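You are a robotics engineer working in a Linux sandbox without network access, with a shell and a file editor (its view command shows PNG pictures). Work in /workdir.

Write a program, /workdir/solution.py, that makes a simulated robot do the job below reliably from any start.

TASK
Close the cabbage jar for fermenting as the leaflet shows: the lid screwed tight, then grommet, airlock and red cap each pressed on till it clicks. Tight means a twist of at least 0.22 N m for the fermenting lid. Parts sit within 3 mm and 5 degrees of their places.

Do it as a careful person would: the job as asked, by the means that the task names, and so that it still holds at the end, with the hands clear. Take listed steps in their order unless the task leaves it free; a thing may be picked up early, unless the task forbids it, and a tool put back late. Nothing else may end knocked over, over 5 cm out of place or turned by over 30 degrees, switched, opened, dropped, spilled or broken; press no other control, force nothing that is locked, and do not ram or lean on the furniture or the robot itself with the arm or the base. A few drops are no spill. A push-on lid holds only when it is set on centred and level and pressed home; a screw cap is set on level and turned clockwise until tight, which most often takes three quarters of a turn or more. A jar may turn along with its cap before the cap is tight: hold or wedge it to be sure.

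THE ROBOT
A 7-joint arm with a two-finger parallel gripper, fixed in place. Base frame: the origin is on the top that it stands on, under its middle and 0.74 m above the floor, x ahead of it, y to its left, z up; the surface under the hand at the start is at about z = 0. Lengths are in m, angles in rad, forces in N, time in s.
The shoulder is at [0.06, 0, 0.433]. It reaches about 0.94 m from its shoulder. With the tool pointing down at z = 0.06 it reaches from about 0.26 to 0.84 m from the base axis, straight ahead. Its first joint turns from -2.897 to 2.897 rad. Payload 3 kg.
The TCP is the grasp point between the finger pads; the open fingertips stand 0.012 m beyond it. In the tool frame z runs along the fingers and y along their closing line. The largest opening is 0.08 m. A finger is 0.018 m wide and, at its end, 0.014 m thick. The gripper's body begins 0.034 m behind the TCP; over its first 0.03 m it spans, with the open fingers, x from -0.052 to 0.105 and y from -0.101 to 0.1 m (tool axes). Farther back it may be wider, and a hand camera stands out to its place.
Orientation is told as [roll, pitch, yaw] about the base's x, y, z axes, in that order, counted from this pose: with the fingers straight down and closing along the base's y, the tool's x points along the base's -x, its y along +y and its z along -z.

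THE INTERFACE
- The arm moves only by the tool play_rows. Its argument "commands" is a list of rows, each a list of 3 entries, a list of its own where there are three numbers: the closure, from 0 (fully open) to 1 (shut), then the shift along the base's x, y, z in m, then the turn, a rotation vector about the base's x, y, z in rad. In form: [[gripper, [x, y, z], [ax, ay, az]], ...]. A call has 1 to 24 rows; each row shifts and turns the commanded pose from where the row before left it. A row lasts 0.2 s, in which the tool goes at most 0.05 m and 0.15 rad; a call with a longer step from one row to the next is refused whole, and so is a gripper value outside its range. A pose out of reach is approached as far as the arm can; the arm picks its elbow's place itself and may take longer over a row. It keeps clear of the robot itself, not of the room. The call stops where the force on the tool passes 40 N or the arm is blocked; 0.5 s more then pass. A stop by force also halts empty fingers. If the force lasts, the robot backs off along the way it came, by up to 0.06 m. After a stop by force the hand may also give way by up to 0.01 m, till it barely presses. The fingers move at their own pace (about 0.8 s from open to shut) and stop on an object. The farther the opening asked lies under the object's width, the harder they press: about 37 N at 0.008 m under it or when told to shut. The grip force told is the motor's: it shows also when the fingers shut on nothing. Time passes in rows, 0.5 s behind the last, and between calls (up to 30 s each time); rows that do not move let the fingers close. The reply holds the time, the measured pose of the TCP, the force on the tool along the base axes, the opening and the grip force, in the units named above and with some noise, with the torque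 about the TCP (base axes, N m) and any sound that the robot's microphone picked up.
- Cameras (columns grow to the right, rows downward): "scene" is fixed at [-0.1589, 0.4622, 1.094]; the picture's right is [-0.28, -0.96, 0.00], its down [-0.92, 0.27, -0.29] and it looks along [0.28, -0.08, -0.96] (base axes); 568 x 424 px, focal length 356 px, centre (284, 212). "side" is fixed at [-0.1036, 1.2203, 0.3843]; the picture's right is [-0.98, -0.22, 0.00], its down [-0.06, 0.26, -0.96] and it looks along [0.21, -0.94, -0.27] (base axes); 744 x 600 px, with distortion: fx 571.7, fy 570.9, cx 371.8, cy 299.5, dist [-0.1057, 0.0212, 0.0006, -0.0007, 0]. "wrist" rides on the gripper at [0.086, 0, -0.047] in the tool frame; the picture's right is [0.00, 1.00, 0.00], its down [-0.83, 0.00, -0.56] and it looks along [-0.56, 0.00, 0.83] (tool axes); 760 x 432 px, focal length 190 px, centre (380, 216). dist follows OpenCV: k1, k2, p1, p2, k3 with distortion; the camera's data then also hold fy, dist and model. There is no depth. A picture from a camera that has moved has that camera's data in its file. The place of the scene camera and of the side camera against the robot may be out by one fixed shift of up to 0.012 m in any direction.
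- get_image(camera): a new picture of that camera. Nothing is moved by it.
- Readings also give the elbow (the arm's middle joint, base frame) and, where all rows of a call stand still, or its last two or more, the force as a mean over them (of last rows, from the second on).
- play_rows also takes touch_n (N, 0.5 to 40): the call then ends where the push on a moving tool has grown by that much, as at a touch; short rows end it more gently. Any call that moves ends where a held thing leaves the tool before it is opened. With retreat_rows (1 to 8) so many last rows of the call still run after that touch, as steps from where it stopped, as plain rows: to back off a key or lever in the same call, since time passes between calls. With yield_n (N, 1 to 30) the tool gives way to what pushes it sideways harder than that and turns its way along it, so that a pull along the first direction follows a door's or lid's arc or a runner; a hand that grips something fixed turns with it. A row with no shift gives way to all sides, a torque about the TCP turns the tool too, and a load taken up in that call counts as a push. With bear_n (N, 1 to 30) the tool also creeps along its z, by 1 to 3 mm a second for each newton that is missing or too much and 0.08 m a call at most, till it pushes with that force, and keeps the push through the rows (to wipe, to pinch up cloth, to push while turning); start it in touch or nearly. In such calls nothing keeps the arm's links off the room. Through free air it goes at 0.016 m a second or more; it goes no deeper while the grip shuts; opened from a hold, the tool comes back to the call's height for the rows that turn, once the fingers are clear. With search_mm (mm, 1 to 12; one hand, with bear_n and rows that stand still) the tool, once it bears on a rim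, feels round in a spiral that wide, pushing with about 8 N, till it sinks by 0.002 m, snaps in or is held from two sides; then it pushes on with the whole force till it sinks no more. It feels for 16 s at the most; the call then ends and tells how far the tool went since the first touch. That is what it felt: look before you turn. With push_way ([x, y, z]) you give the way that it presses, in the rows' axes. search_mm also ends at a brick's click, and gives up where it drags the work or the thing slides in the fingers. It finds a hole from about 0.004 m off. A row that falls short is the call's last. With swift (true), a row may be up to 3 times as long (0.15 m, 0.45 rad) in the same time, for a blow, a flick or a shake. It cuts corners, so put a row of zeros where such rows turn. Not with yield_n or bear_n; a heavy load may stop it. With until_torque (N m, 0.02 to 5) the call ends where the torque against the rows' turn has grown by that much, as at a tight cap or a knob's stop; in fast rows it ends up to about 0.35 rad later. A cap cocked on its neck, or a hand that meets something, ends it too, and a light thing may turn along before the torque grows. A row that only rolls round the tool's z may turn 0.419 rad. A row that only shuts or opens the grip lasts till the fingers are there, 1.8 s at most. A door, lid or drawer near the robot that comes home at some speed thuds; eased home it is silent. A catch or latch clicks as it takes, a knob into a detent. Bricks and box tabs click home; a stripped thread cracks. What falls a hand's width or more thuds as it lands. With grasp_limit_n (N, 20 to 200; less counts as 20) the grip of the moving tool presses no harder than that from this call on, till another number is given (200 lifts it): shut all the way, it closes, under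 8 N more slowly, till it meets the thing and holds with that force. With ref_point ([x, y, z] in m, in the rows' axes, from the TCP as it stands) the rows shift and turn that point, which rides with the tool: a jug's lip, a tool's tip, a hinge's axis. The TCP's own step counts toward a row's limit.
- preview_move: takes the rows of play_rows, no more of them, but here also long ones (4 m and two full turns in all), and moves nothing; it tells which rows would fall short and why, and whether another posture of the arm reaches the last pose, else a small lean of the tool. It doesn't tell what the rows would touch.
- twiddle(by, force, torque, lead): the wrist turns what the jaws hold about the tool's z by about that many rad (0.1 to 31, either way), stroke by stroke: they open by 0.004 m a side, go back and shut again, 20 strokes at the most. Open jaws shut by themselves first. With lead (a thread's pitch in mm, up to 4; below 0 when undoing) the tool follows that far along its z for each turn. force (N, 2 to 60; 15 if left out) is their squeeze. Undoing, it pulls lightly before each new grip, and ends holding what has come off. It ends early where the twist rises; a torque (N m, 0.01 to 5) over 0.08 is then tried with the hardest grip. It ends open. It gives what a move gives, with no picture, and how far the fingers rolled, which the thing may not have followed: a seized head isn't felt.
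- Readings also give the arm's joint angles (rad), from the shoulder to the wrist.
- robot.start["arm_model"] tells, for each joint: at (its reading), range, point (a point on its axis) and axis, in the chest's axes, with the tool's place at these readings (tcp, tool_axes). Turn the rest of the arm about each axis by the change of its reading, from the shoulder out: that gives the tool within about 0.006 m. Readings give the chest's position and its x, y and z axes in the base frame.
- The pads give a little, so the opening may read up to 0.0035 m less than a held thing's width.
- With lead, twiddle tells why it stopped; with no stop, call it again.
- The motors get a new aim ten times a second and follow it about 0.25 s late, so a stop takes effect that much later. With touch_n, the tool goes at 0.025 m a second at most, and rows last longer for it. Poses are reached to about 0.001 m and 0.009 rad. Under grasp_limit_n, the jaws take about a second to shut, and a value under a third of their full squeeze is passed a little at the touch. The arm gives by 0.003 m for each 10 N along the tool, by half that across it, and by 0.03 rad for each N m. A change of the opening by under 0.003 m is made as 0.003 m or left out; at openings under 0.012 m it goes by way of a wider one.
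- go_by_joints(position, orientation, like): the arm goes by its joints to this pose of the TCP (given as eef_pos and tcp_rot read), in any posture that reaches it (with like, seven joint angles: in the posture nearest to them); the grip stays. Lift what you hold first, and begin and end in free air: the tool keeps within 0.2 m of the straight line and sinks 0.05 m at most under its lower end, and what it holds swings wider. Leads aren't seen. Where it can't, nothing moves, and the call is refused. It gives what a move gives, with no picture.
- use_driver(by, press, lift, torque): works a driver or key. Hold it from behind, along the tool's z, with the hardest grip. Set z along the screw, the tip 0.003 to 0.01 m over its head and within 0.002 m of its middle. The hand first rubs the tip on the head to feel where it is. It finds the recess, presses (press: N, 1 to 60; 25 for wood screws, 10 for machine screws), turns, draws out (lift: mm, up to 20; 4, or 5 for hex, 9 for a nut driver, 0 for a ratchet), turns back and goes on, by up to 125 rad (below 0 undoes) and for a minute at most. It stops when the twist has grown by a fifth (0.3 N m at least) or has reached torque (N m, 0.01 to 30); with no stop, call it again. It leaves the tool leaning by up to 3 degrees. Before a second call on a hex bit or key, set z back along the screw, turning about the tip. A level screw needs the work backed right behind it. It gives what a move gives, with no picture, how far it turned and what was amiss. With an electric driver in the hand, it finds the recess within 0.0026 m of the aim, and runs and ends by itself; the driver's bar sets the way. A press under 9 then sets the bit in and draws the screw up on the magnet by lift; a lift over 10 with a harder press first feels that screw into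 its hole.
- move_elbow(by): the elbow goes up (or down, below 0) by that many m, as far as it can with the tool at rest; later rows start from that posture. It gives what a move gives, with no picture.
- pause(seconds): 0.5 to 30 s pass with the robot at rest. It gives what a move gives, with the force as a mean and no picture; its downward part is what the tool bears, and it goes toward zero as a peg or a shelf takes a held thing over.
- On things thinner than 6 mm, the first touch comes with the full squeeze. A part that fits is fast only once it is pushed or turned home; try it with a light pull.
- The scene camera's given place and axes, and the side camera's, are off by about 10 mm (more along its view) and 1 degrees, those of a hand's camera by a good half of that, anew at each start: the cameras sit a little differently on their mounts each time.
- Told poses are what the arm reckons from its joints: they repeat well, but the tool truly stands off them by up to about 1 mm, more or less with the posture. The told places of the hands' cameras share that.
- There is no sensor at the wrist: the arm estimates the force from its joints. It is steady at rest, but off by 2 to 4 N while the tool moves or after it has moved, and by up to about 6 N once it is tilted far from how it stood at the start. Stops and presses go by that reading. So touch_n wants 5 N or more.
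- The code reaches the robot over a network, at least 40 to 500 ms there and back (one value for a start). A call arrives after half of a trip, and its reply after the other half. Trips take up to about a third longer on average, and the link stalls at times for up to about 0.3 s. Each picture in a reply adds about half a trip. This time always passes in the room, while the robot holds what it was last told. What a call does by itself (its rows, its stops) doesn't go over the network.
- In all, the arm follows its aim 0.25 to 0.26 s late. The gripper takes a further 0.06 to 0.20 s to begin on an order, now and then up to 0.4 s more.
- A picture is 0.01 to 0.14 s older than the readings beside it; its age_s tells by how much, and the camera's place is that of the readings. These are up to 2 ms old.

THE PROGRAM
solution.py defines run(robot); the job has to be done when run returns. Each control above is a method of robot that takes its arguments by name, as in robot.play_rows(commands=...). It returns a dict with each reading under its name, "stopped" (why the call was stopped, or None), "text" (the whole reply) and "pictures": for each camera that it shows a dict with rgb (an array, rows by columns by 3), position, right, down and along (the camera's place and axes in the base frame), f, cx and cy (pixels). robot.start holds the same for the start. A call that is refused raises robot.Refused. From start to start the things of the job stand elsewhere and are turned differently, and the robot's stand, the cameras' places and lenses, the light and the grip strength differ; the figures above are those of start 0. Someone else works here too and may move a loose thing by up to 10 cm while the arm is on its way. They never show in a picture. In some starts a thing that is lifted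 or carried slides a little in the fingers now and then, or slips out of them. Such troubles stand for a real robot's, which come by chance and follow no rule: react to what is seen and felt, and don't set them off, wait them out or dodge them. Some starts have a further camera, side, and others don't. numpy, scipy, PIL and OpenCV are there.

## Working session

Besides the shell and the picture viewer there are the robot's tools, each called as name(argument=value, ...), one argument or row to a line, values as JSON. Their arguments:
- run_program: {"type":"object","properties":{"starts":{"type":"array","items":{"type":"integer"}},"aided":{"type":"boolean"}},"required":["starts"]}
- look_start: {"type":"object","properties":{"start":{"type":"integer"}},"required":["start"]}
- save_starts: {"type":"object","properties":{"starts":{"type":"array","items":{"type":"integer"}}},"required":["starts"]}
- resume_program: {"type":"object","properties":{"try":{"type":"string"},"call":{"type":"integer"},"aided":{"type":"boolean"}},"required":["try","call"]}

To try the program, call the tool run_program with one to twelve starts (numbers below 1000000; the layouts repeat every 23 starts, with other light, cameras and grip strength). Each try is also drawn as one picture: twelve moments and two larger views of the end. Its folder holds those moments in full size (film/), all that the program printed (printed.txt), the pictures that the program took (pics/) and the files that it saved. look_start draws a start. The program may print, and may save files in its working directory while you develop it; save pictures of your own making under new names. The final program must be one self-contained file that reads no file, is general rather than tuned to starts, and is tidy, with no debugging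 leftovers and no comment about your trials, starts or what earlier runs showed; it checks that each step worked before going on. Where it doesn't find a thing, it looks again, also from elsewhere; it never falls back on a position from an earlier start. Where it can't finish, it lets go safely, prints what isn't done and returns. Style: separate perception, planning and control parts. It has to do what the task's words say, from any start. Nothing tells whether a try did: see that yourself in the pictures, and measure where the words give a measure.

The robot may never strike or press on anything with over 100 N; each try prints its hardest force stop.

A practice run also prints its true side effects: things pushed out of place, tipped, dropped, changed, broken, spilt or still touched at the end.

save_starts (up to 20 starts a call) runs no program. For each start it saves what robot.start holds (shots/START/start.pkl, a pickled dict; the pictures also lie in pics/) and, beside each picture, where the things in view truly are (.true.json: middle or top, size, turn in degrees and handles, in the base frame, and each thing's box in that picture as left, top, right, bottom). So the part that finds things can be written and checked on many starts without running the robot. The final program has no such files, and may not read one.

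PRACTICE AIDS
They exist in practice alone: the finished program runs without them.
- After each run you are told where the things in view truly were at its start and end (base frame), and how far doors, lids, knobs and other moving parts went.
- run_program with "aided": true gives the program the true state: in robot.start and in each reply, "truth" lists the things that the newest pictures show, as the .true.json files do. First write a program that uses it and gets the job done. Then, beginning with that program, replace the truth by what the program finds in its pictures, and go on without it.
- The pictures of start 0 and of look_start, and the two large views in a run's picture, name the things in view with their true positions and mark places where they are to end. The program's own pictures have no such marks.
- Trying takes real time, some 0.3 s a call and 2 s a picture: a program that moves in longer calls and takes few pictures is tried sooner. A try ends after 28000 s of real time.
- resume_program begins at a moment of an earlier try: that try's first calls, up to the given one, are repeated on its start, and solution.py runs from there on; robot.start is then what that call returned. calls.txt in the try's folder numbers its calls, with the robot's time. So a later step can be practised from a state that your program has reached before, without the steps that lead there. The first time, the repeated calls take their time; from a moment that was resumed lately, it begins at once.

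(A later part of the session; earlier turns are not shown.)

```bash
cd /workdir; cat src/b3_fit.py src/b4_scene.py src/c_kin.py
```

```text
NO_FREEDOM = np.zeros((0, 6))
SLIDING = np.diag([0.01, 0.01, 0, 0, 0, 0])[:2]
SLIDING_AND_TURNING = np.diag([0.01, 0.01, 0, 0, 0, 0.15])[[0, 1, 5]]
LEANING = np.diag([0.01, 0.01, 0.002, 0.08, 0.08, 0])[:5]
MOUNT_FREEDOM = np.diag([0.006] * 3 + [0.012] * 3)


def sample(image, pixels):
    return cv2.remap(image, pixels.astype(np.float32), None, cv2.INTER_CUBIC if image.ndim == 3 else cv2.INTER_NEAREST)


def edges_of(name, eye, spacing):
    """Points on a thing's edges and outline as seen from an eye, with their directions, in its own axes."""
    points, directions, segments = [], [], []
    for inner, outer, bottom, top in TUBES.get(name, ()):
        for radius in filter(None, (inner, outer)):
            for height in (bottom, top):
                points.append(circle(radius, height, int(np.clip(2 * np.pi * radius / spacing, 10, 60))))
                directions.append(unit(np.cross(UP, points[-1])))
        for side in (-1, 1):
            angle = np.arctan2(eye[1], eye[0]) + side * np.arccos(min(outer / np.hypot(*eye[:2]), 1))
            segments.append([outer * heading(angle) + UP * height for height in (bottom, top)])
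    if name == "leaflet":
        segments = list(zip(leaflet_face(), np.roll(leaflet_face(), 1, axis=0)))
    for box in BOXES.get(name, ()) if name != "leaflet" else ():
        corners = box_corners(box)
        segments += [(a, b) for i, a in enumerate(corners) for b in corners[:i] if np.count_nonzero(a - b) == 1]
    for a, b in segments:
        count = int(min(np.linalg.norm(b - a) / spacing, 16))
        points.append(a + np.outer((np.arange(count) + 0.5) / max(count, 1), b - a))
        directions.append(np.tile(unit(b - a), (count, 1)))
    return np.vstack(points), np.vstack(directions)


def in_sight(points, eye, things):
    """Which points no thing hides from the eye."""
    rays = points[:, None] + unit(eye - points)[:, None] * np.geomspace(0.0015, 0.3, 26)[:, None]
    rays = np.where(np.linalg.norm(rays - points[:, None], axis=-1, keepdims=True)
                    < np.linalg.norm(eye - points, axis=-1)[:, None, None], rays, eye)
    distances = [stand_distance(rays)] + [thing_distance(rays, replace(thing, doubt=0)) for thing in things]
    return np.min(distances, axis=(0, 2)) > -0.0002


@dataclass
class Match:
    """Edge points of a thing, in its own axes, and the lines on which one picture shows them."""
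    view: View
    points: np.ndarray
    normals: np.ndarray
    offsets: np.ndarray
    weights: np.ndarray

    def misses(self, thing_pose):
        return (self.view.project(transform(thing_pose, self.points)) * self.normals).sum(1) - self.offsets


def match_edges(view, thing, others, reach):
    """Looks across each visible edge of a thing for the nearest strong change of colour."""
    pixel_size = np.linalg.norm(view.eye - thing.middle) / view.camera.lens[0, 0]
    points, directions = edges_of(thing.name, transform(inverse(thing.pose), view.eye), 2.5 * pixel_size)
    placed = transform(thing.pose, points)
    pixels = view.project(placed)
    along = unit(view.project(transform(thing.pose, points + 1e-4 * directions)) - pixels)
    keep = (sample(view.beside_gripper, pixels[None])[0] > 0) & ((placed - view.eye) @ view.pose[:3, 2] > 0.02)
    keep[keep] = in_sight(placed[keep], view.eye, [thing, *others])
    if keep.sum() < 8:
        return None
    points, pixels, along = points[keep], pixels[keep], along[keep]
    normals = along[:, ::-1] * (1, -1)
    spread = float(np.clip(reach / pixel_size, 0.9, 9))
    steps = 0.5 * np.arange(-int(5 * spread) - 3, int(5 * spread) + 4)
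    line = pixels[:, None] + steps[:, None] * normals[:, None]
    colours = np.mean([sample(view.rgb, line + aside * along[:, None]) for aside in (-1, 0, 1)], axis=0)
    change = np.gradient(colours, axis=1) / (colours.mean((1, 2), keepdims=True) + 30)
    change = np.linalg.norm(change - 0.5 * change.mean(2, keepdims=True), axis=2)
    before, middle, after = change[:, :-2], change[:, 1:-1], change[:, 2:]
    appeal = (middle >= np.maximum(before, after)) * middle * np.exp(-(steps[1:-1] / spread) ** 2 / 2)
    best = np.arange(len(points)), appeal.argmax(1)
    found = steps[1:-1][best[1]] + 0.25 * (before - after)[best] / np.minimum((before - 2 * middle + after)[best], -1e-6)
    weights = (appeal[best] > 0) * middle[best] ** 2 / (middle[best] ** 2 + 0.03 ** 2)
    return Match(view, points, normals, (pixels * normals).sum(1) + np.where(weights > 0, found, 0), weights)


def nudged(thing, nudge):
    """A thing shifted and turned about its middle; a nudge is a shift and a rotation vector."""
    motion = pose(thing.middle + nudge[:3], rotation(nudge[3:])) @ pose(-thing.middle)
    return replace(thing, pose=motion @ thing.pose)


def fit(views, things, freedom, others=(), reach=0.005, jointly=False, camera_freedom=NO_FREEDOM):
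    """Moves things, and the camera on its mount, until their edges lie on those in the pictures.

    A freedom has one row for each way of moving: a nudge of the size that may be expected.
    Returns the things and, for each, the share of its edges that the pictures confirm (NaN if it is hidden).
    """
    camera, first_correction = views[0].camera, views[0].camera.correction
    split = len(freedom) * (1 if jointly else len(things))

    def apply(amounts):
        nudge = amounts[split:] @ camera_freedom
        camera.correction = first_correction @ pose(nudge[:3], rotation(nudge[3:]))
        rows = np.resize(amounts[:split], (len(things), len(freedom)))
        return [nudged(thing, row @ freedom) for thing, row in zip(things, rows)]

    def misses(amounts):
        return np.concatenate([match.misses(moved[i].pose) for moved in [apply(amounts)] for i, match in matches])

    amounts = np.zeros(split + len(camera_freedom))
    for spread in np.geomspace(reach, 0.0004, 7):
        moved = apply(amounts)
        matches = [(i, match_edges(view, thing, [*others, *moved[:i], *moved[i + 1:]], spread))
                   for i, thing in enumerate(moved) for view in views]
        matches = [(i, match) for i, match in matches if match]
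        if not matches:
            return list(things), np.full(len(things), np.nan)
        trust = np.concatenate([match.weights * min(1, 25 / len(match.weights)) for _, match in matches])
        slopes = np.array([misses(amounts + step) for step in 0.01 * np.eye(len(amounts))])
        miss = misses(amounts)
        slopes, step = (slopes - miss) / 0.01, 0 * amounts
        for _ in range(6):
            left = miss + step @ slopes
            scale = max(0.4, np.median(np.abs(left)))
            weighted = slopes * trust / (scale ** 2 + left ** 2 / 2) / (1 + (left / scale / 3) ** 2)
            step = -np.linalg.solve(weighted @ slopes.T + np.eye(len(amounts)), weighted @ miss + amounts)
        amounts = amounts + step
    moved = apply(amounts)
    confirmed, counts = np.zeros((2, len(things)))
    for i, match in matches:
        confirmed[i] += match.weights @ (np.abs(match.misses(moved[i].pose)) < 1)
        counts[i] += len(match.weights)
    return moved, confirmed / np.where(counts > 0, counts + 1, np.nan)


WHOLE_TABLE = Grid((0.4, 0), 0.95, 0.004)


def stances_of(name):
    """The ways in which a thing may rest on the table: lists of poses, each with its freedom."""
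    if name in BOXES:
        angles = np.radians(np.arange(0, 360 if name == "leaflet" else 180, 5))
        return [([pose(axes=rotation(UP * angle)) for angle in angles], SLIDING_AND_TURNING)]
    on_side = [lying(name, angle) for angle in np.radians(np.arange(0, 360, 10))], SLIDING_AND_TURNING
    standing = [pose()], SLIDING
    return {"airlock": [on_side, ([pose(UP * BLOCK_HOLE_FLOOR)], LEANING)],
            "gasket": [([pose(UP * REST_HEIGHT)], SLIDING), standing],
            "bell": [standing, on_side]}.get(name, [standing])


def freedom_at_rest(thing):
    return SLIDING if tilt_of(thing.pose) < 0.01 else LEANING / 2 if stands_upright(thing) else SLIDING_AND_TURNING


def freedom_in_hand(tool, load):
    """A held part may sink between the pads and swing about their closing line; the gasket may also droop."""
    across, closing, along = tool[:3, :3].T
    turns = [0.06 * closing] + [0.1 * across] * (load.name == "gasket")
    rows = [np.r_[shift, 0, 0, 0] for shift in (0.001 * across, 0.0006 * closing, 0.002 * along, 0.004 * UP)]
    return np.array(rows + [np.r_[np.cross(turn, load.middle - tool[:3, 3]), turn] for turn in turns])


def rivals_in_hand(tool, load):
    """Poses into which a held part may have been squared up by the pads, or have slid or swung."""
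    across, closing, _ = tool[:3, :3].T
    turns = [rotation(angle * closing) for angle in (-0.4, -0.2, 0.2, 0.4)]
    if load.name == "gasket":
        turns += [rotation(angle * across) for angle in (-0.5, -0.35, -0.2, 0.2, 0.35, 0.5)]
    else:
        turns.append(turn_onto(load.axis, load.axis - closing * (load.axis @ closing)))
    motions = [pose(tool[:3, 3], turn) @ pose(-tool[:3, 3]) for turn in turns] + [pose(-UP * 0.009)]
    return [replace(load, pose=motion @ load.pose) for motion in motions]


def rivals_of(thing):
    """Starting poses for a fit: the given one, and those that are easily taken for it."""
    if thing.name == "jar":
        return [thing] + [replace(thing, pose=shifted(thing.pose, step)) for step in circle(0.01, 0, 6)]
    if thing.name == "airlock" and tilt_of(thing.pose) > 1:
        _, _, bottom, top = TUBES["airlock"][1]
        return [thing, replace(thing, pose=thing.pose @ pose(UP * (bottom + top), rotation([0, np.pi, 0])))]
    return [thing]


def tint_shown(views, thing, others):
    """How much of a round part's tint the views show where each of its sections should be."""
    likenesses, shares = [view.likeness(LOOKS[thing.name][0]) for view in views], []
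    for inner, outer, bottom, top in TUBES[thing.name]:
        points, seen = transform(thing.pose, circle((inner + outer) / 2, (bottom + top) / 2, 36)), []
        for view, likeness in zip(views, likenesses):
            pixels = view.project(points)[None]
            keep = (sample(view.beside_gripper, pixels)[0] > 0) & in_sight(points, view.eye, others)
            seen.extend(sample(likeness, pixels)[0][keep])
        shares += [np.mean(seen)] if seen else []
    return float(np.mean(shares)) if shares else 0.0


def best_fit(views, starts, freedom, others, reach):
    """Of several fits the one whose edges and tint agree best, and how well its edges are confirmed."""
    fits = [(thing, float(np.nan_to_num(confirmed)))
            for (thing,), (confirmed,) in (fit(views, [start], freedom, others, reach) for start in starts)]
    if len(fits) == 1:
        return fits[0]
    return max(fits, key=lambda entry: entry[1] + (entry[0].name != "jar") * tint_shown(views, entry[0], others))


def find(views, name, grid, others, stances=None, least=0.35):
    """The likeliest pose of a thing within a grid, or None if nothing there looks like it."""
    others = [other for other in others if other.name != "wall"]
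    covers = [other for other in others if (name, other.name) not in STANDS_ON]
    found = []
    for poses, freedom in stances or stances_of(name):
        places = locate(views, name, poses, grid, covers, count=3)
        for thing, score in places:
            if score > max(0.15, 0.6 * places[0][1]):
                thing, confirmed = best_fit(views, rivals_of(thing), freedom, others, max(0.006, 3 * grid.step - 0.004))
                found += [(score + confirmed, thing)] * bool(confirmed > least)
    return max(found, key=lambda entry: entry[0])[1] if found else None


def find_near(views, expected, others):
    """A part that is on the jar about where it is expected, perhaps askew or too high, or None."""
    if expected.name == "bell":
        return expected if top_shown(views, expected) > 0.3 else None
    thing, confirmed = best_fit(views, [expected], LEANING / 2, others, 0.005)
    if confirmed < 0.45:
        starts = [replace(expected, pose=shifted(expected.pose, UP * higher)) for higher in (0, 0.008, 0.016)]
        thing, confirmed = best_fit(views, starts, LEANING * 1.5, others, 0.010)
    return thing if confirmed > 0.35 else None


def calibrate(views):
    """Corrects the camera's mount so that all views agree on the plainest parts; tells if they do."""
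    (jar, _), = locate(views, "jar", [pose()], WHOLE_TABLE, [])
    located = [locate(views, name, [pose()], WHOLE_TABLE, [jar])[0] for name in ("lid", "follower", "cap", "bell")]
    marks = [thing for thing, score in located if score > 0.3]
    for reach in (0.012, 0.003) if marks else ():
        marks, confirmed = fit(views, marks, SLIDING, [jar], reach, camera_freedom=MOUNT_FREEDOM)
    return bool(marks) and (confirmed > 0.45).sum() >= 2


def sketch_table(views):
    """Rough places of the plainest things, enough to know where to look and what to keep clear of."""
    things = {}
    for name in ("leaflet", "jar", "lid", "follower", "cap", "gasket"):
        (thing, score), = locate(views, name, stances_of(name)[0][0], Grid((0.4, 0), 0.95, 0.008), [])
        if score > 0.25:
            things[name] = replace(thing, doubt=0.02)
    if "leaflet" in things:
        things["wall"] = Thing("wall", things["leaflet"].pose)
    return things


def read_table(views):
    """Everything that the views show of the job, by name."""
    things = {}
    for name in LOOKS:
        if name == "leaflet":
            grid = Grid((0.4, 0), 0.95, 0.01)
        elif name == "rest" and "gasket" in things:
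            grid = Grid(things["gasket"].foot, 0.11, 0.004)
        else:
            grid = WHOLE_TABLE
        thing = find(views, name, grid, things.values())
        if thing:
            things[name] = thing
    if "leaflet" in things:
        things["wall"] = Thing("wall", things["leaflet"].pose)
    return things


# =============================================================================
# Planning
# =============================================================================

class Kinematics:
    """The arm's chain of joints and a cover of spheres for its links."""

    def __init__(self, start):
        model = start["arm_model"]
        chest = pose(start["chest position"], Rotation.from_matrix(np.array(start["chest axes"]).T).as_matrix())
        self.reference = np.array(model["at"])
        self.low, self.high = np.array(model["range"]).T
        self.points = transform(chest, model["point"])
        self.axes = unit(np.array(model["axis"]) @ chest[:3, :3].T)
        self.tool = chest @ pose(model["tcp"], Rotation.from_matrix(np.array(model["tool_axes"]).T).as_matrix())
        self.shoulder = self.points[0]
        self.cross = np.array([np.cross(np.eye(3), axis) for axis in self.axes])
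        self.cover = self._cover_links()

    def _cover_links(self):
        """Spheres (link, centre, radius) around elbow, forearm and wrist."""
        elbow, wrist, tcp = self.points[3], self.points[4], self.tool[:3, 3]
        across_elbow, forearm, across_wrist, along_tool = self.axes[3:]
        spheres = [(3, elbow + s * across_elbow, 0.065) for s in (-0.05, 0.05)]
        spheres += [(4, wrist - s * forearm, 0.062) for s in (0.22, 0.28, 0.34)]
        spheres += [(4, wrist - s * forearm + 0.08 * across_wrist, 0.048) for s in (0, 0.05, 0.10, 0.15)]
        spheres += [(5, wrist + s * across_wrist, 0.055) for s in (0, 0.04)]
        spheres += [(5, tcp - s * along_tool, 0.052) for s in (0.17, 0.21, 0.25)]
        links, centres, radii = zip(*spheres)
        return np.array(links), np.array(centres), np.array(radii)

    def links(self, joints):
        """For each row of joint angles, how each link has moved from the reference posture."""
        change = np.atleast_2d(joints) - self.reference
        sine, versine = np.sin(change)[..., None, None], 1 - np.cos(change)[..., None, None]
        steps = np.tile(np.eye(4), change.shape + (1, 1))
        steps[..., :3, :3] += sine * self.cross + versine * (self.cross @ self.cross)
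        steps[..., :3, 3] = self.points - np.einsum("njab,jb->nja", steps[..., :3, :3], self.points)
        for joint in range(1, 7):
            steps[:, joint] = steps[:, joint - 1] @ steps[:, joint]
        return steps

    def forward(self, joints):
        return self.links(joints)[:, 6] @ self.tool

    def link_spheres(self, joints):
        index, centres, radii = self.cover
        moved = self.links(joints)[:, index]
        return np.einsum("nsab,sb->nsa", moved[..., :3, :3], centres) + moved[..., :3, 3], radii

    def solve(self, goals, seeds, rounds=40, settle=0.0, upright=True):
        """Joint angles for many tool poses at once, and how far each one misses (m).

        With settle, the arm's spare freedom keeps it off its limits and, if upright, its elbow up.
        """
        goals = np.reshape(goals, (-1, 4, 4))
        low, high = self.low + 0.03, self.high - 0.03
        joints = np.clip(np.broadcast_to(seeds, (len(goals), 7)), low, high)
        for round_ in range(rounds + 1):
            links = self.links(joints)
            tools = links[:, 6] @ self.tool
            turn = rotation_vector(goals[:, :3, :3] @ tools[:, :3, :3].transpose(0, 2, 1))
            error = np.c_[goals[:, :3, 3] - tools[:, :3, 3], 0.25 * turn]
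            miss = np.linalg.norm(error, axis=1)
            if round_ == rounds or (not settle and miss.max() < 1e-5):
                return joints, miss
            axes = np.einsum("njab,jb->nja", links[..., :3, :3], self.axes)
            points = np.einsum("njab,jb->nja", links[..., :3, :3], self.points) + links[..., :3, 3]
            jacobian = np.concatenate([np.cross(axes, tools[:, None, :3, 3] - points), 0.25 * axes], 2)
            wish = np.zeros_like(joints)
            if settle and round_ < rounds - 6:
                if upright:
                    wish[:, 2] = -joints[:, 2]
                    wish[:, 4] = -0.2 * joints[:, 4]
                wish += 3 * (np.maximum(low + 0.25 - joints, 0) - np.maximum(joints - high + 0.25, 0))
                wish *= settle
            step = self._step(jacobian, error, wish, miss)
            free = ~(((joints <= low) & (step < 0)) | ((joints >= high) & (step > 0)))
            if not free.all():
                step = self._step(jacobian * free[..., None], error, wish * free, miss)
            step *= np.minimum(1, 0.4 / np.maximum(np.abs(step).max(1, keepdims=True), 1e-9))
            joints = np.clip(joints + step, low, high)

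    @staticmethod
    def _step(jacobian, error, wish, miss):
        damping = (1e-5 + 0.03 * miss)[:, None, None] * np.eye(6)
        rest = error - np.einsum("nje,nj->ne", jacobian, wish)
        weights = np.linalg.solve(jacobian.transpose(0, 2, 1) @ jacobian + damping, rest[..., None])
        return wish + (jacobian @ weights)[..., 0]

    def natural(self, goals):
        """Elbow-up joint angles for many tool poses, and how far each one misses."""
        goals = np.reshape(goals, (-1, 4, 4))
        wrists = goals[:, :3, 3] - 0.2 * goals[:, :3, 2] - self.shoulder
        seeds = np.tile([0.0, 0.3, 0.0, 2.1, 0.0, 0.74, 0.0], (len(goals), 1))
        seeds[:, 0] = np.arctan2(wrists[:, 1], wrists[:, 0])
        seeded = self.forward(seeds)
        for seed, start, goal in zip(seeds, seeded, goals):
            left = (turn_onto(start[:3, 2], goal[:3, 2]) @ start[:3, :3]).T @ goal[:3, :3]
            middle = (self.low[6] + self.high[6]) / 2
            seed[6] = middle + (np.arctan2(left[1, 0], left[0, 0]) - middle + np.pi) % (2 * np.pi) - np.pi
        return self.solve(goals, seeds, settle=0.3)

    def slack(self, joints):
        """How far the joint nearest to a limit is from it."""
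        return np.minimum(joints - self.low, self.high - joints).min(-1)
```

```bash
cd /workdir; cat src/c_plan.py src/c_tasks.py src/c_views.py; cat dev/lib.py dev/truth.py dev/sub.py dev/pics.sh
```

```text
def hand_spheres():
    """Rows of x, y, z, radius that cover the gripper's body, the camera and the flange."""
    spheres = [(x, y, -0.044, 0.010) for x in (-0.011, 0.011) for y in np.linspace(-0.093, 0.093, 13)]
    spheres += [(0, y, -0.070, 0.030) for y in np.linspace(-0.074, 0.074, 7)]
    spheres += [(x, y, -0.092, 0.018) for x in (-0.015, 0.015) for y in np.linspace(-0.087, 0.087, 7)]
    spheres += [(-0.042, y, z, 0.013) for y in (-0.011, 0.011) for z in (-0.054, -0.077)]
    spheres += [(0.092, 0, -0.057, 0.020), (0.068, 0, -0.073, 0.012), (0.047, 0, -0.085, 0.012)]
    spheres += [(0, y, -0.122, 0.026) for y in (-0.076, 0.076)] + [(0, 0, -0.125, 0.048)]
    return np.array(spheres)


def finger_spheres(openings):
    """For each opening, rows of x, y, z, radius that cover both fingers."""
    spheres = [(x, 0.007, z, 0.007) for x in (-0.003, 0.003) for z in (0.005, -0.005)]
    spheres += [(0, 0.014, -0.017, 0.012), (0, 0.017, -0.028, 0.012)]
    spheres += [(x, y, 0.011, 0.001) for x in (-0.008, 0.008) for y in (0.001, 0.013)]
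    finger = spheres + np.reshape(openings, (-1, 1, 1)) * (0, 0.5, 0, 0)
    return np.hstack([finger, finger * (1, -1, 1, 1)])


def part_spheres(name):
    """Small spheres along the rims of a round part, in its own axes."""
    spheres = []
    for _, outer, bottom, top in TUBES[name]:
        size = min(0.004, (top - bottom) / 2)
        for height in np.linspace(bottom + size, top - size, 1 + int((top - bottom) / 0.012)):
            ring = circle(outer - size, height, int(np.clip(outer / 0.003, 4, 24)))
            spheres.append(np.c_[ring, np.full(len(ring), size)])
    return np.vstack(spheres)


@dataclass(eq=False)
class Move:
    """A tool pose to work at, entered straight down from `rise` above it."""
    tool: np.ndarray
    opening: float
    rise: float = 0.0
    cost: float = 0.0
    hold: object = None
    entry_joints: np.ndarray = None

    @property
    def entry(self):
        return shifted(self.tool, UP * self.rise)


class Planner:
    """Finds postures and paths that keep clear of the things on the table and of the stand."""

    LEAST_ROOM = 0.003
    TRANSIT_ROOM = 0.025
    # Changes of the seven joints that lead from the usual posture to one with the wrist swung round.
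    SWINGS = [(0, 0, 0, 0, roll, 0.6, -roll) for roll in (-2.6, -1.8, 1.8, 2.6)]

    def __init__(self, kinematics, things):
        self.arm = kinematics
        self.things = things
        self.body = hand_spheres()

    def supposing(self, thing):
        """A planner for the same table with one thing placed anew."""
        return Planner(self.arm, {**self.things, thing.name: thing})

    def distance(self, points, skip=()):
        things = [thing for name, thing in self.things.items() if name not in skip]
        return np.min([stand_distance(points)] + [thing_distance(points, thing) for thing in things], axis=0)

    def _sweep(self, tools, spheres, skip=(), table_weight=1.0):
        centres = spheres[..., :3] @ tools[:, :3, :3].transpose(0, 2, 1) + tools[:, None, :3, 3]
        shoulder = np.linalg.norm(centres - self.arm.shoulder, axis=-1) - SHOULDER_RADIUS
        around = np.minimum(self.distance(centres, skip), shoulder) - spheres[..., 3]
        return np.minimum(around, table_weight * (centres[..., 2] - spheres[..., 3])).min(1)

    def _tool_room(self, tools, openings, touching=()):
        """Free room around the hand. At work, the fingers may come near the table and what they touch."""
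        fingers = self._sweep(tools, finger_spheres(openings), touching, 4.0 if touching else 1.0)
        return np.minimum(self._sweep(tools, self.body, table_weight=1.5), fingers * (2 if touching else 1))

    def _link_room(self, joints):
        centres, radii = self.arm.link_spheres(joints)
        return (np.minimum(self.distance(centres), centres[..., 2]) - radii).min(1)

    def _transit_room(self, joints, opening, held):
        tools = self.arm.forward(joints)
        room = np.minimum(self._tool_room(tools, opening), self._link_room(joints))
        if held is None:
            return room
        load = part_spheres(held.name)
        load[:, :3] = transform(held.pose, load[:, :3])
        return np.minimum(room, self._sweep(tools, load))

    def rank(self, moves, touching=(), swing=False):
        """The moves that the arm can make, the cheapest first, each with its posture."""
        moves, room = np.array(moves, object), np.full(len(moves), np.inf)
        for share in (0, 0.25, 0.5, 1):
            if len(moves):
                tools = np.array([shifted(move.tool, UP * share * move.rise) for move in moves])
                room = np.minimum(room, self._tool_room(tools, [move.opening for move in moves], touching))
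                moves, room = moves[room >= self.LEAST_ROOM], room[room >= self.LEAST_ROOM]
        if not len(moves):
            return []
        tools = [move.tool for move in moves]
        usual, miss = self.arm.natural(tools)
        ranked = self._feasible(moves, room, usual, miss)
        for change in self.SWINGS if swing else ():
            joints, miss = self.arm.solve(tools, usual + change, settle=0.1, upright=False)
            ranked += self._feasible(moves, room, joints, miss, surcharge=1.0)
        return sorted(ranked, key=lambda move: move.cost)

    def _feasible(self, moves, room, joints, miss, surcharge=0.0):
        raised, raised_miss = self.arm.solve([move.entry for move in moves], joints, rounds=15)
        room = np.minimum(room, np.minimum(self._link_room(joints), self._link_room(raised)) - 0.005)
        slack = np.minimum(self.arm.slack(joints), self.arm.slack(raised))
        stretch = np.maximum(1.0 - np.minimum(joints[:, 3], raised[:, 3]), 0)
        costs = (3 * np.maximum(1 - room / 0.018, 0) ** 2 + 2 * np.maximum(1 - slack / 0.25, 0) ** 2 + 3 * stretch
                 + 0.3 * np.abs(joints[:, 2]) + 0.15 * np.abs(joints[:, 4]) + surcharge)
        good = ((np.maximum(miss, raised_miss) < 3e-4) & (room >= self.LEAST_ROOM) & (slack > 0.045)
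                & (np.abs(raised - joints).max(1) < 0.7))
        return [replace(move, cost=move.cost + cost, entry_joints=posture)
                for move, cost, posture in zip(moves[good], costs[good], raised[good])]

    def route(self, start, goal, opening, held=None, variant=0):
        """Postures that lead from one posture to another with room to spare, or None; each variant differs."""
        ends = np.array([start, goal])
        end_room = self._transit_room(ends, opening, held)
        end_room = np.minimum(0.7 * end_room, end_room - 0.001)

        def clear(a, b):
            postures = np.linspace(a, b, 4 + int(np.abs(b - a).max() / 0.025))
            away = np.linalg.norm(postures[:, None] - ends, axis=2)
            wanted = np.minimum((end_room + 0.035 * away).min(1), self.TRANSIT_ROOM)
            return all((self._transit_room(postures[i::4], opening, held) >= wanted[i::4]).all() for i in range(4))

        tools = self.arm.forward(ends)
        outward = (tools[:, :3, 3] - self.arm.shoulder) * (1, 1, 0)
        pulls = {0: (0, 0.5, 1), 1: (1,)}.get(variant, ())
        for pull, height in product(pulls, np.arange(0.08, 0.5, 0.04)):
            steps = pull * (EASY_REACH * unit(outward) - outward) + np.outer((height - tools[:, 2, 3]).clip(0), UP)
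            raised = self.arm.solve([shifted(tool, step) for tool, step in zip(tools, steps)], ends)[0]
            path = [start, *raised[np.linalg.norm(steps, axis=1) > 0.002], goal]
            if all(clear(a, b) for a, b in pairwise(path)):
                return path[1:]
        return self._explore(start, goal, clear, np.random.default_rng(variant))

    def _explore(self, start, goal, clear, random):
        """Grows a tree of clear paths from each end until the two meet."""
        trees = [[[start]], [[goal]]]
        for round_ in range(400):
            grown, other = trees[round_ % 2], trees[1 - round_ % 2]
            aim = start + random.uniform() * (goal - start) + random.normal((0, -0.3, 0, -0.3, 0, 0, 0), 0.5)
            aim = aim.clip(self.arm.low + 0.1, self.arm.high - 0.1)
            branch = min(grown, key=lambda path: np.linalg.norm(path[-1] - aim))
            tip = branch[-1] + (aim - branch[-1]) * min(1, 0.6 / np.linalg.norm(aim - branch[-1]))
            if clear(branch[-1], tip):
                grown.append(branch + [tip])
                across = min(other, key=lambda path: np.linalg.norm(path[-1] - tip))
                if clear(tip, across[-1]):
                    path = grown[-1] + across[::-1]
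                    return path[-2::-1] if round_ % 2 else path[1:]
        return None


@dataclass(frozen=True)
class Handling:
    """How a part is handled."""
    width: float      # across the grip
    squeeze: float    # how far the jaws are asked to go under that; soft and thin parts are held gently
    tips: float       # height of the fingertips over the part's lower end
    rest: float       # height of that end over the table on the jar, before it is screwed or pressed on
    fall: float = 0   # how far above that it is let go, where the fingers cannot follow it

    @property
    def let_go(self):
        return self.rest + self.fall


HANDLING = {
    "follower": Handling(0.0155, 0.02, 0.025, 0.092),
    "weight": Handling(0.040, 0.02, 0.017, 0.0975),
    "gasket": Handling(0.007, 0.02, -0.005, 0.130, fall=0.028),
    "lid": Handling(0.038, 0.02, 0.025, 0.140),
    "grommet": Handling(0.025, 0.007, 0.009, 0.163),
    "airlock": Handling(0.036, 0.003, 0.056, 0.163),
    "bell": Handling(0.021, 0.003, 0.026, 0.190, fall=0.028),
    "cap": Handling(0.042, 0.003, 0.003, 0.233, fall=0.0025),
}
# The push fits, and the opening with which the fingertips press each of them home.
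PRESSED = {"grommet": 0.012, "airlock": 0.022, "cap": 0.0}
GASKET_MIDLINE = 0.0685
FINGERTIP, HALF_FINGER = 0.012, 0.009
SPARE, NARROW_SPARE = 0.020, 0.012
PICK_RISE = 0.07
EASY_COST, DETOUR_COST = 2.0, 1.0


def leaning_tool(position, azimuth, lean=0.0):
    """The tool pointing down, its camera behind it when facing the azimuth; lean swings the fingers forward."""
    return pose(position, rotation(UP * azimuth) @ rotation([0, -lean, 0]) @ TOOL_DOWN)


@dataclass(eq=False)
class Hold:
    """A way to hold a part: the tool's pose in the part's axes and the width between the pads."""
    tool: np.ndarray
    width: float


def holds_from_above(thing, leans):
    """Holds on an upright part by its sides, or on the gasket by its wall."""
    name, holds = thing.name, {}
    tips = max(HANDLING[name].tips, 0.001 - thing.foot[2])
    for lean in np.radians(leans):
        height = tips + 0.006 * np.cos(lean) + HALF_FINGER * abs(np.sin(lean))
        for side in (-GASKET_MIDLINE, GASKET_MIDLINE) if name == "gasket" else (0,):
            tool = leaning_tool([0, side, height], 0, lean) @ pose(UP * (0.006 - FINGERTIP))
            holds[Hold(tool, HANDLING[name].width)] = 2 * abs(lean)
    return holds


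def holds_across(name, leans, shares, depth, skew=0.0):
    """Holds across a lying part, with the fingertips so deep beyond its axis."""
    width = HANDLING[name].width / np.cos(skew) + 2 * HALF_FINGER * abs(np.tan(skew))
    return {Hold(pose(UP * share * length_of(name), rotation([skew, 0, 0]))
                 @ leaning_tool((0, 0, 0), 0, side * lean) @ pose(UP * (depth - FINGERTIP)), width): 2 * abs(skew)
            for lean in np.radians(leans) for share in shares for side in (-1, 1)}


def holds_lengthwise():
    """Holds on the lying airlock by the two ends of its cup, above the stem."""
    _, _, bottom, top = TUBES["airlock"][1]
    return {Hold(pose([-0.020, 0, (bottom + top) / 2], [[0, 0, 1], [side, 0, 0], [0, side, 0]]), top - bottom): 0.5
            for side in (-1, 1)}


def working_holds(thing):
    """Holds, each with a cost, that are exact enough to put a part on the jar."""
    if stands_upright(thing):
        return holds_from_above(thing, [0, -8, 8, -15, 15, -25, 25, -35, 35, -45, 45])
    depth = min(FINGERTIP, 0.6 * radius_of(thing.name))
    return holds_across(thing.name, [40, 50, 60, 70, 80, 90], [0.64, 0.74, 0.84], depth)


def fetching_holds(thing):
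    """Holds, each with a cost, that only serve to fetch a part from an awkward place."""
    if stands_upright(thing):
        return holds_from_above(thing, range(-55, 56, 5))
    holds = holds_lengthwise() if thing.name == "airlock" else {}
    for skew in np.radians([0, -15, 15, -30, 30]):
        holds |= holds_across(thing.name, [45, 60, 75, 90, 105, 120, 135], [0.45, 0.64, 0.82], 0.005, skew)
    return holds


def moves_with(holds, place, rise, spare=SPARE, roll=0.4):
    """Moves at which a held part has a given place, turned any way about its axis; the hand may roll so far."""
    moves = []
    for angle in np.radians(np.arange(0, 360, 10)):
        turned = spun(place, angle)
        for hold, cost in holds.items():
            tool = turned @ hold.tool
            if tool[2, 2] < 0.2 and abs(tool[2, 1]) < roll:
                moves.append(Move(tool, min(hold.width + spare, 0.08), rise, cost + 3 * abs(tool[2, 1]), hold))
    return moves


def stacked_before(name):
    return ["jar"] + ORDER[:ORDER.index(name)]


def place_on_jar(things, name, height):
    """A part upright at a height over the jar; the weight goes by the follower's post."""
    x, y, _ = things["follower" if name == "weight" else "jar"].foot
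    return Thing(name, pose([x, y, height]))


def is_down(thing):
    """Whether a part is level and as low as it gets when it rests in its place."""
    return tilt_of(thing.pose) < 0.14 and SEAT[thing.name] - 0.004 < thing.foot[2] < HANDLING[thing.name].rest + 0.004


def distance_aside(a, b):
    return float(np.linalg.norm((a.foot - b.foot)[:2]))


def hover_height(name):
    """The height from which a held part is aimed a last time at its place on the jar."""
    top = max(SEAT.get(below, 0) + length_of(below) for below in stacked_before(name))
    return max(top + 0.008, HANDLING[name].let_go + 0.011)


def plan_settings(planner, name, holds):
    """Ranked moves that bring a held part to its place on the jar; the gasket, which may droop, comes in high."""
    placed = place_on_jar(planner.things, name, HANDLING[name].let_go)
    rise = hover_height(name) + (0.055 if name == "gasket" else 0.014) - placed.foot[2]
    moves = moves_with(holds, placed.pose, rise, roll=0.7)
    return planner.supposing(placed).rank(moves, stacked_before(name) + [name])


def onward_costs(planner, thing):
    """What the setting on the jar costs with each working hold that allows one."""
    return {move.hold: move.cost for move in reversed(plan_settings(planner, thing.name, working_holds(thing)))}


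def plan_grips(planner, thing):
    """Ranked grips on a part, and whether they lead straight to the jar rather than to a free spot."""
    direct = planner.rank(moves_with(onward_costs(planner, thing), thing.pose, PICK_RISE), [thing.name])
    if direct and direct[0].cost < EASY_COST:
        return direct, True
    moves = moves_with(fetching_holds(thing), thing.pose, PICK_RISE, NARROW_SPARE)
    fetching = planner.rank(moves, [thing.name])
    if not fetching or fetching[0].cost > 2 * EASY_COST:
        fetching = planner.rank(moves, [thing.name], swing=True)
    if direct and (not fetching or direct[0].cost < fetching[0].cost + DETOUR_COST):
        return direct, True
    return fetching, False


def free_spots(planner, thing, known_table):
    """Roomy points in easy reach, between points that are known to be on the table."""
    outline = cv2.convexHull(np.array(known_table)[:, :2].astype(np.float32))
    points = Grid((0.3, 0), 0.6, 0.02).points(0).reshape(-1, 3)
    points = points[[cv2.pointPolygonTest(outline, (float(x), float(y)), False) > 0 for x, y, _ in points]]
    low = planner.distance(points + UP * 0.01) - np.hypot(*(hull_of(thing) - thing.middle)[:, :2].T).max()
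    reach = np.linalg.norm((points - planner.arm.shoulder)[:, :2], axis=1)
    high = planner.distance(points + UP * 0.1)
    worth = np.minimum(low, 0.04) + np.minimum(high, 0.14) - 0.25 * np.abs(reach - EASY_REACH)
    spots = []
    for index in np.argsort(-worth):
        if low[index] > 0.012 and all(np.linalg.norm(points[index] - spot) > 0.06 for spot in spots):
            spots.append(points[index])
    return spots[:8]


def plan_set_down(planner, thing, hold, known_table):
    """Ranked moves that set a fetched part down, just as it rested, where it is easily taken anew."""
    onward, found = onward_costs(planner, thing), []
    level = 0.0 if thing.name == "gasket" or stands_upright(thing) else thing.foot[2]
    centred = shifted(thing.pose, UP * level - thing.middle * (1, 1, 0) - UP * thing.foot[2])
    for spot in free_spots(planner, thing, known_table):
        places = [pose(spot, rotation(UP * angle)) @ centred for angle in np.radians(np.arange(0, 360, 20))]
        moves = [Move(place @ hold.tool, min(hold.width + NARROW_SPARE, 0.08), PICK_RISE) for place in places]
        for move in planner.rank(moves, [thing.name])[:3 if stands_upright(thing) else None]:
            there = Thing(thing.name, move.tool @ inverse(hold.tool))
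            regrips = planner.supposing(there).rank(moves_with(onward, there.pose, PICK_RISE), [thing.name])
            found += [replace(move, cost=move.cost + regrip.cost) for regrip in regrips[:1]]
        if found and min(move.cost for move in found) < EASY_COST / 2:
            break
    return sorted(found, key=lambda move: move.cost)


def bearing_of(point):
    return float(np.arctan2(point[1], point[0]))


def plan_view(planner, bearing, reach, height, yaw, lean, opening):
    """Ranked moves to look from about a given place; higher or nearer ones serve where that is not free."""
    places = [(heading(bearing) * (reach + pull * (EASY_REACH - reach)) + UP * (height + higher), 10 * higher + pull)
              for higher in (0, 0.04, 0.08, 0.14) for pull in (0, 0.5, 1)]
    return planner.rank([Move(leaning_tool(place, bearing + np.radians(yaw), np.radians(lean)), opening, cost=cost)
                         for place, cost in places])


def plan_panorama(planner, first_bearing, opening):
    """Views from high up all round the front of the robot, beginning on the side where the hand is."""
    bearings = np.radians([-80, -40, 0, 40, 80]) * (1 if first_bearing < 0 else -1)
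    return [plan_view(planner, bearing, 0.42, 0.42, 0, -22, opening) for bearing in bearings]


def plan_overview(planner, bearing, opening):
    """Views in many directions over the table, which show how the camera sits on the hand."""
    stations = [(0.5, -100, -20), (0.5, -50, 0), (0.55, 0, -30), (0.5, 50, 0), (0.5, 100, -20), (0.42, 0, 10)]
    return [plan_view(planner, bearing, reach, 0.34, yaw, lean, opening) for reach, yaw, lean in stations]


def plan_close_views(planner, point, height, yaws, opening):
    """Views down on a point from several sides."""
    reach = np.clip(np.hypot(*point[:2]), 0.36, 0.7)
    return [plan_view(planner, bearing_of(point), reach, height, yaw, -12, opening) for yaw in yaws]


def plan_over(planner, thing, height, opening):
    """Ranked moves of the upright tool onto a part's axis, with the fingertips so high over its lower end."""
    place = thing.foot + thing.axis * (height + FINGERTIP)
    moves = [Move(leaning_tool(place, azimuth), opening, 0.03) for azimuth in np.radians(np.arange(0, 360, 10))]
    return planner.rank(moves, [thing.name])


import pickle,time,json,glob,sys
for f in sorted(glob.glob('/workdir/src/*.py')): exec(compile(open(f).read(),f,'exec'))
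exec(open('/workdir/dev/truth.py').read())
def load(s): return pickle.load(open(f'/workdir/shots/{s}/start.pkl','rb'))
def truths(s):
    T={}
    for k in (s%23,s):
      for f in glob.glob(f'/workdir/shots/{k}/pics/*.true.json'):
        for t in json.load(open(f))['things']: T[t['name']]=t
    return true_things(T.values())

def survey(s):
    d=pickle.load(open(glob.glob(f'/workdir/runs/02[23]_start{s%23+23}/survey.pkl')[0],'rb'))
    S=d['start']; tool=pose(S['eef_pos'],Rotation.from_euler('xyz',S['tcp_rot']).as_matrix()@TOOL_DOWN)
    cam=Camera(S['pictures']['wrist'],tool); V=[]
    for v in d['views']:
        p=dict(v['pic']); p['rgb']=cv2.imdecode(p['rgb'],1); V.append(View(cam,p,0.08))
    return cam,V,true_things(d['truth'].values()),S
def overlay(view,things,half=None,scale=4,centre=None):
    c=view.project(centre if centre is not None else things[0].middle); half=half or 40
    M=np.array([[scale,0,-scale*(c[0]-half)],[0,scale,-scale*(c[1]-half)]])
    im=np.clip(cv2.warpAffine(view.rgb,M,(2*half*scale,)*2,flags=cv2.INTER_CUBIC),0,255).astype(np.uint8)[:,:,::-1].copy()
    for t in things:
        m=match_edges(view,t,[o for o in things if o is not t],0.0004)
        if m is None: continue
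        for p,r,w in zip(view.project(transform(t.pose,m.points)),m.misses(t.pose),m.weights):
            cv2.circle(im,tuple((M@[*p,1]*8).round().astype(int)),9,(0,255,255) if abs(r)<1 and w>.3 else (255,0,255),-1,cv2.LINE_AA,3)
    return im
def tile(ims,cols,out='/workdir/dev/v.png'):
    H=max(i.shape[0] for i in ims); W=max(i.shape[1] for i in ims)
    ims=[cv2.copyMakeBorder(i,0,H-i.shape[0],0,W-i.shape[1],cv2.BORDER_CONSTANT) for i in ims]
    while len(ims)%cols: ims.append(np.zeros_like(ims[0]))
    cv2.imwrite(out,np.vstack([np.hstack(ims[i:i+cols]) for i in range(0,len(ims),cols)]))
def closeups(s):
    d=pickle.load(open(f'/workdir/runs/024_start{s}/survey.pkl','rb'))
    S=d['start']; tool=pose(S['eef_pos'],Rotation.from_euler('xyz',S['tcp_rot']).as_matrix()@TOOL_DOWN)
    cam=Camera(S['pictures']['wrist'],tool); V={}
    for v in d['views']:
        p=dict(v['pic']); p['rgb']=cv2.imdecode(p['rgb'],1); V.setdefault(v['tag'],[]).append(View(cam,p,0.08))
    W=true_things(d['truth'].values()); N=['lid','follower','cap','bell']
    fit(V['far'],[W[n] for n in N],SLIDING,[W['jar']],0.012,camera_freedom=MOUNT_FREEDOM)
    fit(V['far']+V['lid']+V['follower']+V['cap'],[W[n] for n in N],SLIDING,[W['jar']],0.003,camera_freedom=MOUNT_FREEDOM)
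    return cam,V,W

def replay(run):
    """camera, fit records, and a function n,opening -> View"""
    from PIL import Image
    lens,tm,corr,rec=pickle.load(open(f'/workdir/runs/{run}/fits.pkl','rb'))
    cam=Camera.__new__(Camera); cam.lens,cam.told_mount,cam.correction=lens,tm,corr
    files=sorted(glob.glob(f'/workdir/runs/{run}/pics/*_wrist.png'),key=lambda f:int(f.split('/')[-1].split('_')[0]))
    def view(n,opening):
        p=json.load(open(files[n][:-3]+'json')); p['rgb']=np.array(Image.open(files[n]).convert('RGB')); v=View(cam,p,opening); v.n=n; return v
    return cam,rec,view
def th(l): return [Thing(n,p) for n,p in l]
NAMES={'cabbage jar':'jar','cabbage follower':'follower','stoneware weight':'weight','jar gasket':'gasket','airlock bell':'bell','fermenting lid':'lid','lid grommet':'grommet','airlock body':'airlock','airlock cap':'cap','sauerkraut leaflet':'leaflet','airlock block':'block','gasket rest':'rest'}
def true_things(L):
    out={}
    for t in L:
        if t['name'] not in NAMES: continue
        n=NAMES[t['name']]; y=np.radians(t['yaw']); c=np.array(t['centre'])
        R=rotation(UP*y)
        if t['tilt']>60 and n=='airlock': R=R@rotation([0,np.pi/2,0])
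        out[n]=Thing(n,pose(c-R[:,2]*t['size'][2]/2,R)); out[n].tilt=t['tilt']
    if 'gasket' in out and 'rest' not in out and out['gasket'].foot[2]<0.02: out['rest']=Thing('rest',shifted(out['gasket'].pose,[0,0,-0.016]))
    if 'leaflet' in out: out['wall']=Thing('wall',out['leaflet'].pose)
    return out
def sub(path, old, new, count=1):
    s=open(path).read()
    assert s.count(old)>=1, (path, old)
    open(path,'w').write(s.replace(old,new,count))
def between(path, a, b, new):
    s=open(path).read(); i=s.index(a); j=s.index(b,i) if b else len(s)
    open(path,'w').write(s[:i]+new+s[j:])
G,W,V,F,T3,S,K,P,T,CV,A,J=['/workdir/src/'+n+'.py' for n in 'a_geometry a_world b1_view b2_find b3_fit b4_scene c_kin c_plan c_tasks c_views d_arm e_job'.split()]
L='/workdir/dev/log.py'
#!/bin/bash
# pics.sh RUN "n n n" [show options]: the n-th wrist pictures of a run
r=$1; F=($(ls /workdir/runs/$r/pics/*_wrist.png | sort -V)); L=""; for n in $2; do L="$L ${F[$n]}"; done; shift 2; echo $L | xargs -n1 basename | tr '\n' ' '; python3 /workdir/dev/show.py $L "$@"
```

```bash
cd /workdir; grep -rh -o -i ".\{40\}mean.\{80\}" runs/04*/printed.txt runs/03*/printed.txt dev/*.py 2>/dev/null | head -8; cat dev/probe_screw.py; tail -30 runs/045_start6/printed.txt | cut -c1-300; head -5 runs/045_start6/calls.txt
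```

```text
def run(robot):
    arm=Arm(robot); Z=np.zeros(3)
    def T():
        o=robot.get_image(camera='wrist'); t={NAMES.get(t['name']):t for t in o['truth']}
        return [(k,t[k]['centre'],t[k]['yaw']) for k in ('jar','lid') if k in t]
    def rep(tag): r=arm.reply; print(tag,r['clock'],r['eef_pos'],r['tcp_rot'][2],r['contact_force'],(r['stopped'] or '')[:50],r.get('heard') or '',np.round(arm.joints,2),r.get('fingers rolled'),r.get('strokes'),r['gripper_width'])
    arm.lift(0.002); rep('start')
    for by in (0.5,1.0,1.5,1.5,1.0,3.0,1.5,1.5):
        r=robot.twiddle(by=by,force=15,torque=0.4,lead=4); arm._note(r); rep('twiddle %s'%by)
    print(T())
0.024 0.0221 1.6 [([0.276, 0.564, 0.009], [0.025, 0.025, 0.018], 0)]
0.021 0.0211 1.8 [([0.276, 0.565, 0.009], [0.025, 0.025, 0.018], 0)]
0.018 0.0193 4.7 [([0.276, 0.564, 0.009], [0.025, 0.025, 0.018], 0)]
0.015 0.0167 9.1 [([0.276, 0.565, 0.01], [0.025, 0.025, 0.018], 0)]
0.012 0.0155 12.7 [([0.276, 0.565, 0.01], [0.025, 0.025, 0.018], 0)]
0.012 0.0155 13.1 [([0.276, 0.564, 0.059], [0.025, 0.025, 0.018], 0)]
clock: 423.5
eef_pos: [0.2752, 0.564, 0.0715]
tcp_rot: [-0.002, 0.0, 0.517]
contact_force: [-1.3, 0.2, -0.9]
wrist_torque: [-0.09, -0.21, -0.02]
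gripper_width: 0.0155
finger_force: 13.1
joint angles: [1.204, 0.796, 0.002, 1.925, -0.007, 0.421, 0.696]
elbow: [0.162, 0.2648, 0.5949]
joints allow a turn about the tool's z of: [1.92, -5.061]
chest position: [0.0002, 0.0, 0.433]
chest axes: [[1.0, 0.0, 0.0], [0.0, 1.0, 0.0], [0.0, 0.0, 1.0]]
1 1.9 s go_by_joints
2 3.6 s go_by_joints
3 4.6 s play_rows
4 4.7 s get_image
5 6.8 s go_by_joints
```

```bash
cd /workdir; grep -rn -i "mean" dev/*.py dev/src_029/*.py | grep -v "np.mean\|\.mean(" | head; grep -rh -i "mean" runs/03*/printed.txt runs/04*/printed.txt | cut -c1-250 | head -8; cat dev/probe_pop.py | head -40
```

```text
dev/probe_pry.py:7:    def rep(tag): print(tag,arm.reply.get('heard'),arm.reply['eef_pos'],arm.reply.get('mean force'),arm.reply['wrist_torque'])
mean force: [0.96, 0.63, -0.22]
_no=Arm._note
def _note(self,r):
    if r.get('heard'): print('   HEARD',r['heard'],r['clock'],r['eef_pos'],r['contact_force'])
    if '40 N' in (r['stopped'] or ''): print('   40N',r['clock'],r['eef_pos'])
    return _no(self,r)
Arm._note=_note
def run(robot):
    arm=Arm(robot); Z=np.zeros(3)
    o=robot.get_image(camera='wrist'); t={NAMES.get(t['name']):t for t in o['truth']}
    c=np.array(t['cap']['centre'])*(1,1,0); out=unit(c); b=bearing_of(-arm.tool[:3,0]); print(b-bearing_of(c),arm.joints); side=np.cross(UP,out)
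    rng=np.random.default_rng(0)
    def goto(g): arm.line(g,step=0.01); arm.settle(g); assert np.abs(arm.tool-g).max()<0.02,(arm.reply['text'],g)
    def press(k,az,forces,w=0,until=None,off=0):
        arm.open_to(w); g=leaning_tool(c+UP*0.262+off*out+rng.normal(0,0.0008,3)*(1,1,0),b+az); goto(shifted(g,UP*0.01)); goto(g)
        ev=''; arm.line(shifted(g,-UP*0.009),step=0.0006,touch_n=5)
        if arm.reply.get('heard'): ev+=' touch:'+str(arm.reply['heard'])
        ev+=' T%.1f'%(arm.tool[2,3]*1000-250)
        for f in forces:
            arm.hold(5,bear_n=f,push_way=unit(-UP-k*out).tolist()); F=np.array(arm.reply['contact_force'])
            ev+=' %d(%+.0f,%+.0f,%.0f;%.1f)'%(f,F@out,F@side,F[2],arm.tool[2,3]*1000-250)
            if arm.reply.get('heard'):
                ev+=str(arm.reply['heard']).upper()
                break
        arm.line(shifted(arm.tool,unit(UP+k*out)*0.016),step=0.002)
        if arm.reply.get('heard'): ev+=' off:'+str(arm.reply['heard']).upper()
        return ev
    def reset():
        for _ in range(2):
            arm.open_to(0.055); g=leaning_tool(c+UP*0.247,b); goto(shifted(g,UP*0.02)); goto(g); arm.open_to(0.039); arm.hold(2); arm.line(shifted(arm.tool,UP*0.004),step=0.001); arm.open_to(0.055); arm.lift(0.02)
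            ev=press(0.3,0,(8,12,15,18,21,24,27,30)); print('    reset',ev)
            if 'SNAP' in ev and 'POP' not in ev: return
    for k,az,w in [(0.3,0,0),(0.3,0.3,0),(0.45,0,0),(0.15,0,0),(0,0,0),(0.3,-0.3,0)]:
        ev=press(k,az,(8,12,16,20,25,30),w); print(k,az,w,ev)
        if 'POP' in ev.upper(): reset()
    arm.open_to(0.055); g=leaning_tool(c+UP*0.247,b); goto(shifted(g,UP*0.02)); goto(g); arm.open_to(0.039); arm.hold(2); arm.line(shifted(arm.tool,UP*0.008),step=0.001)
```

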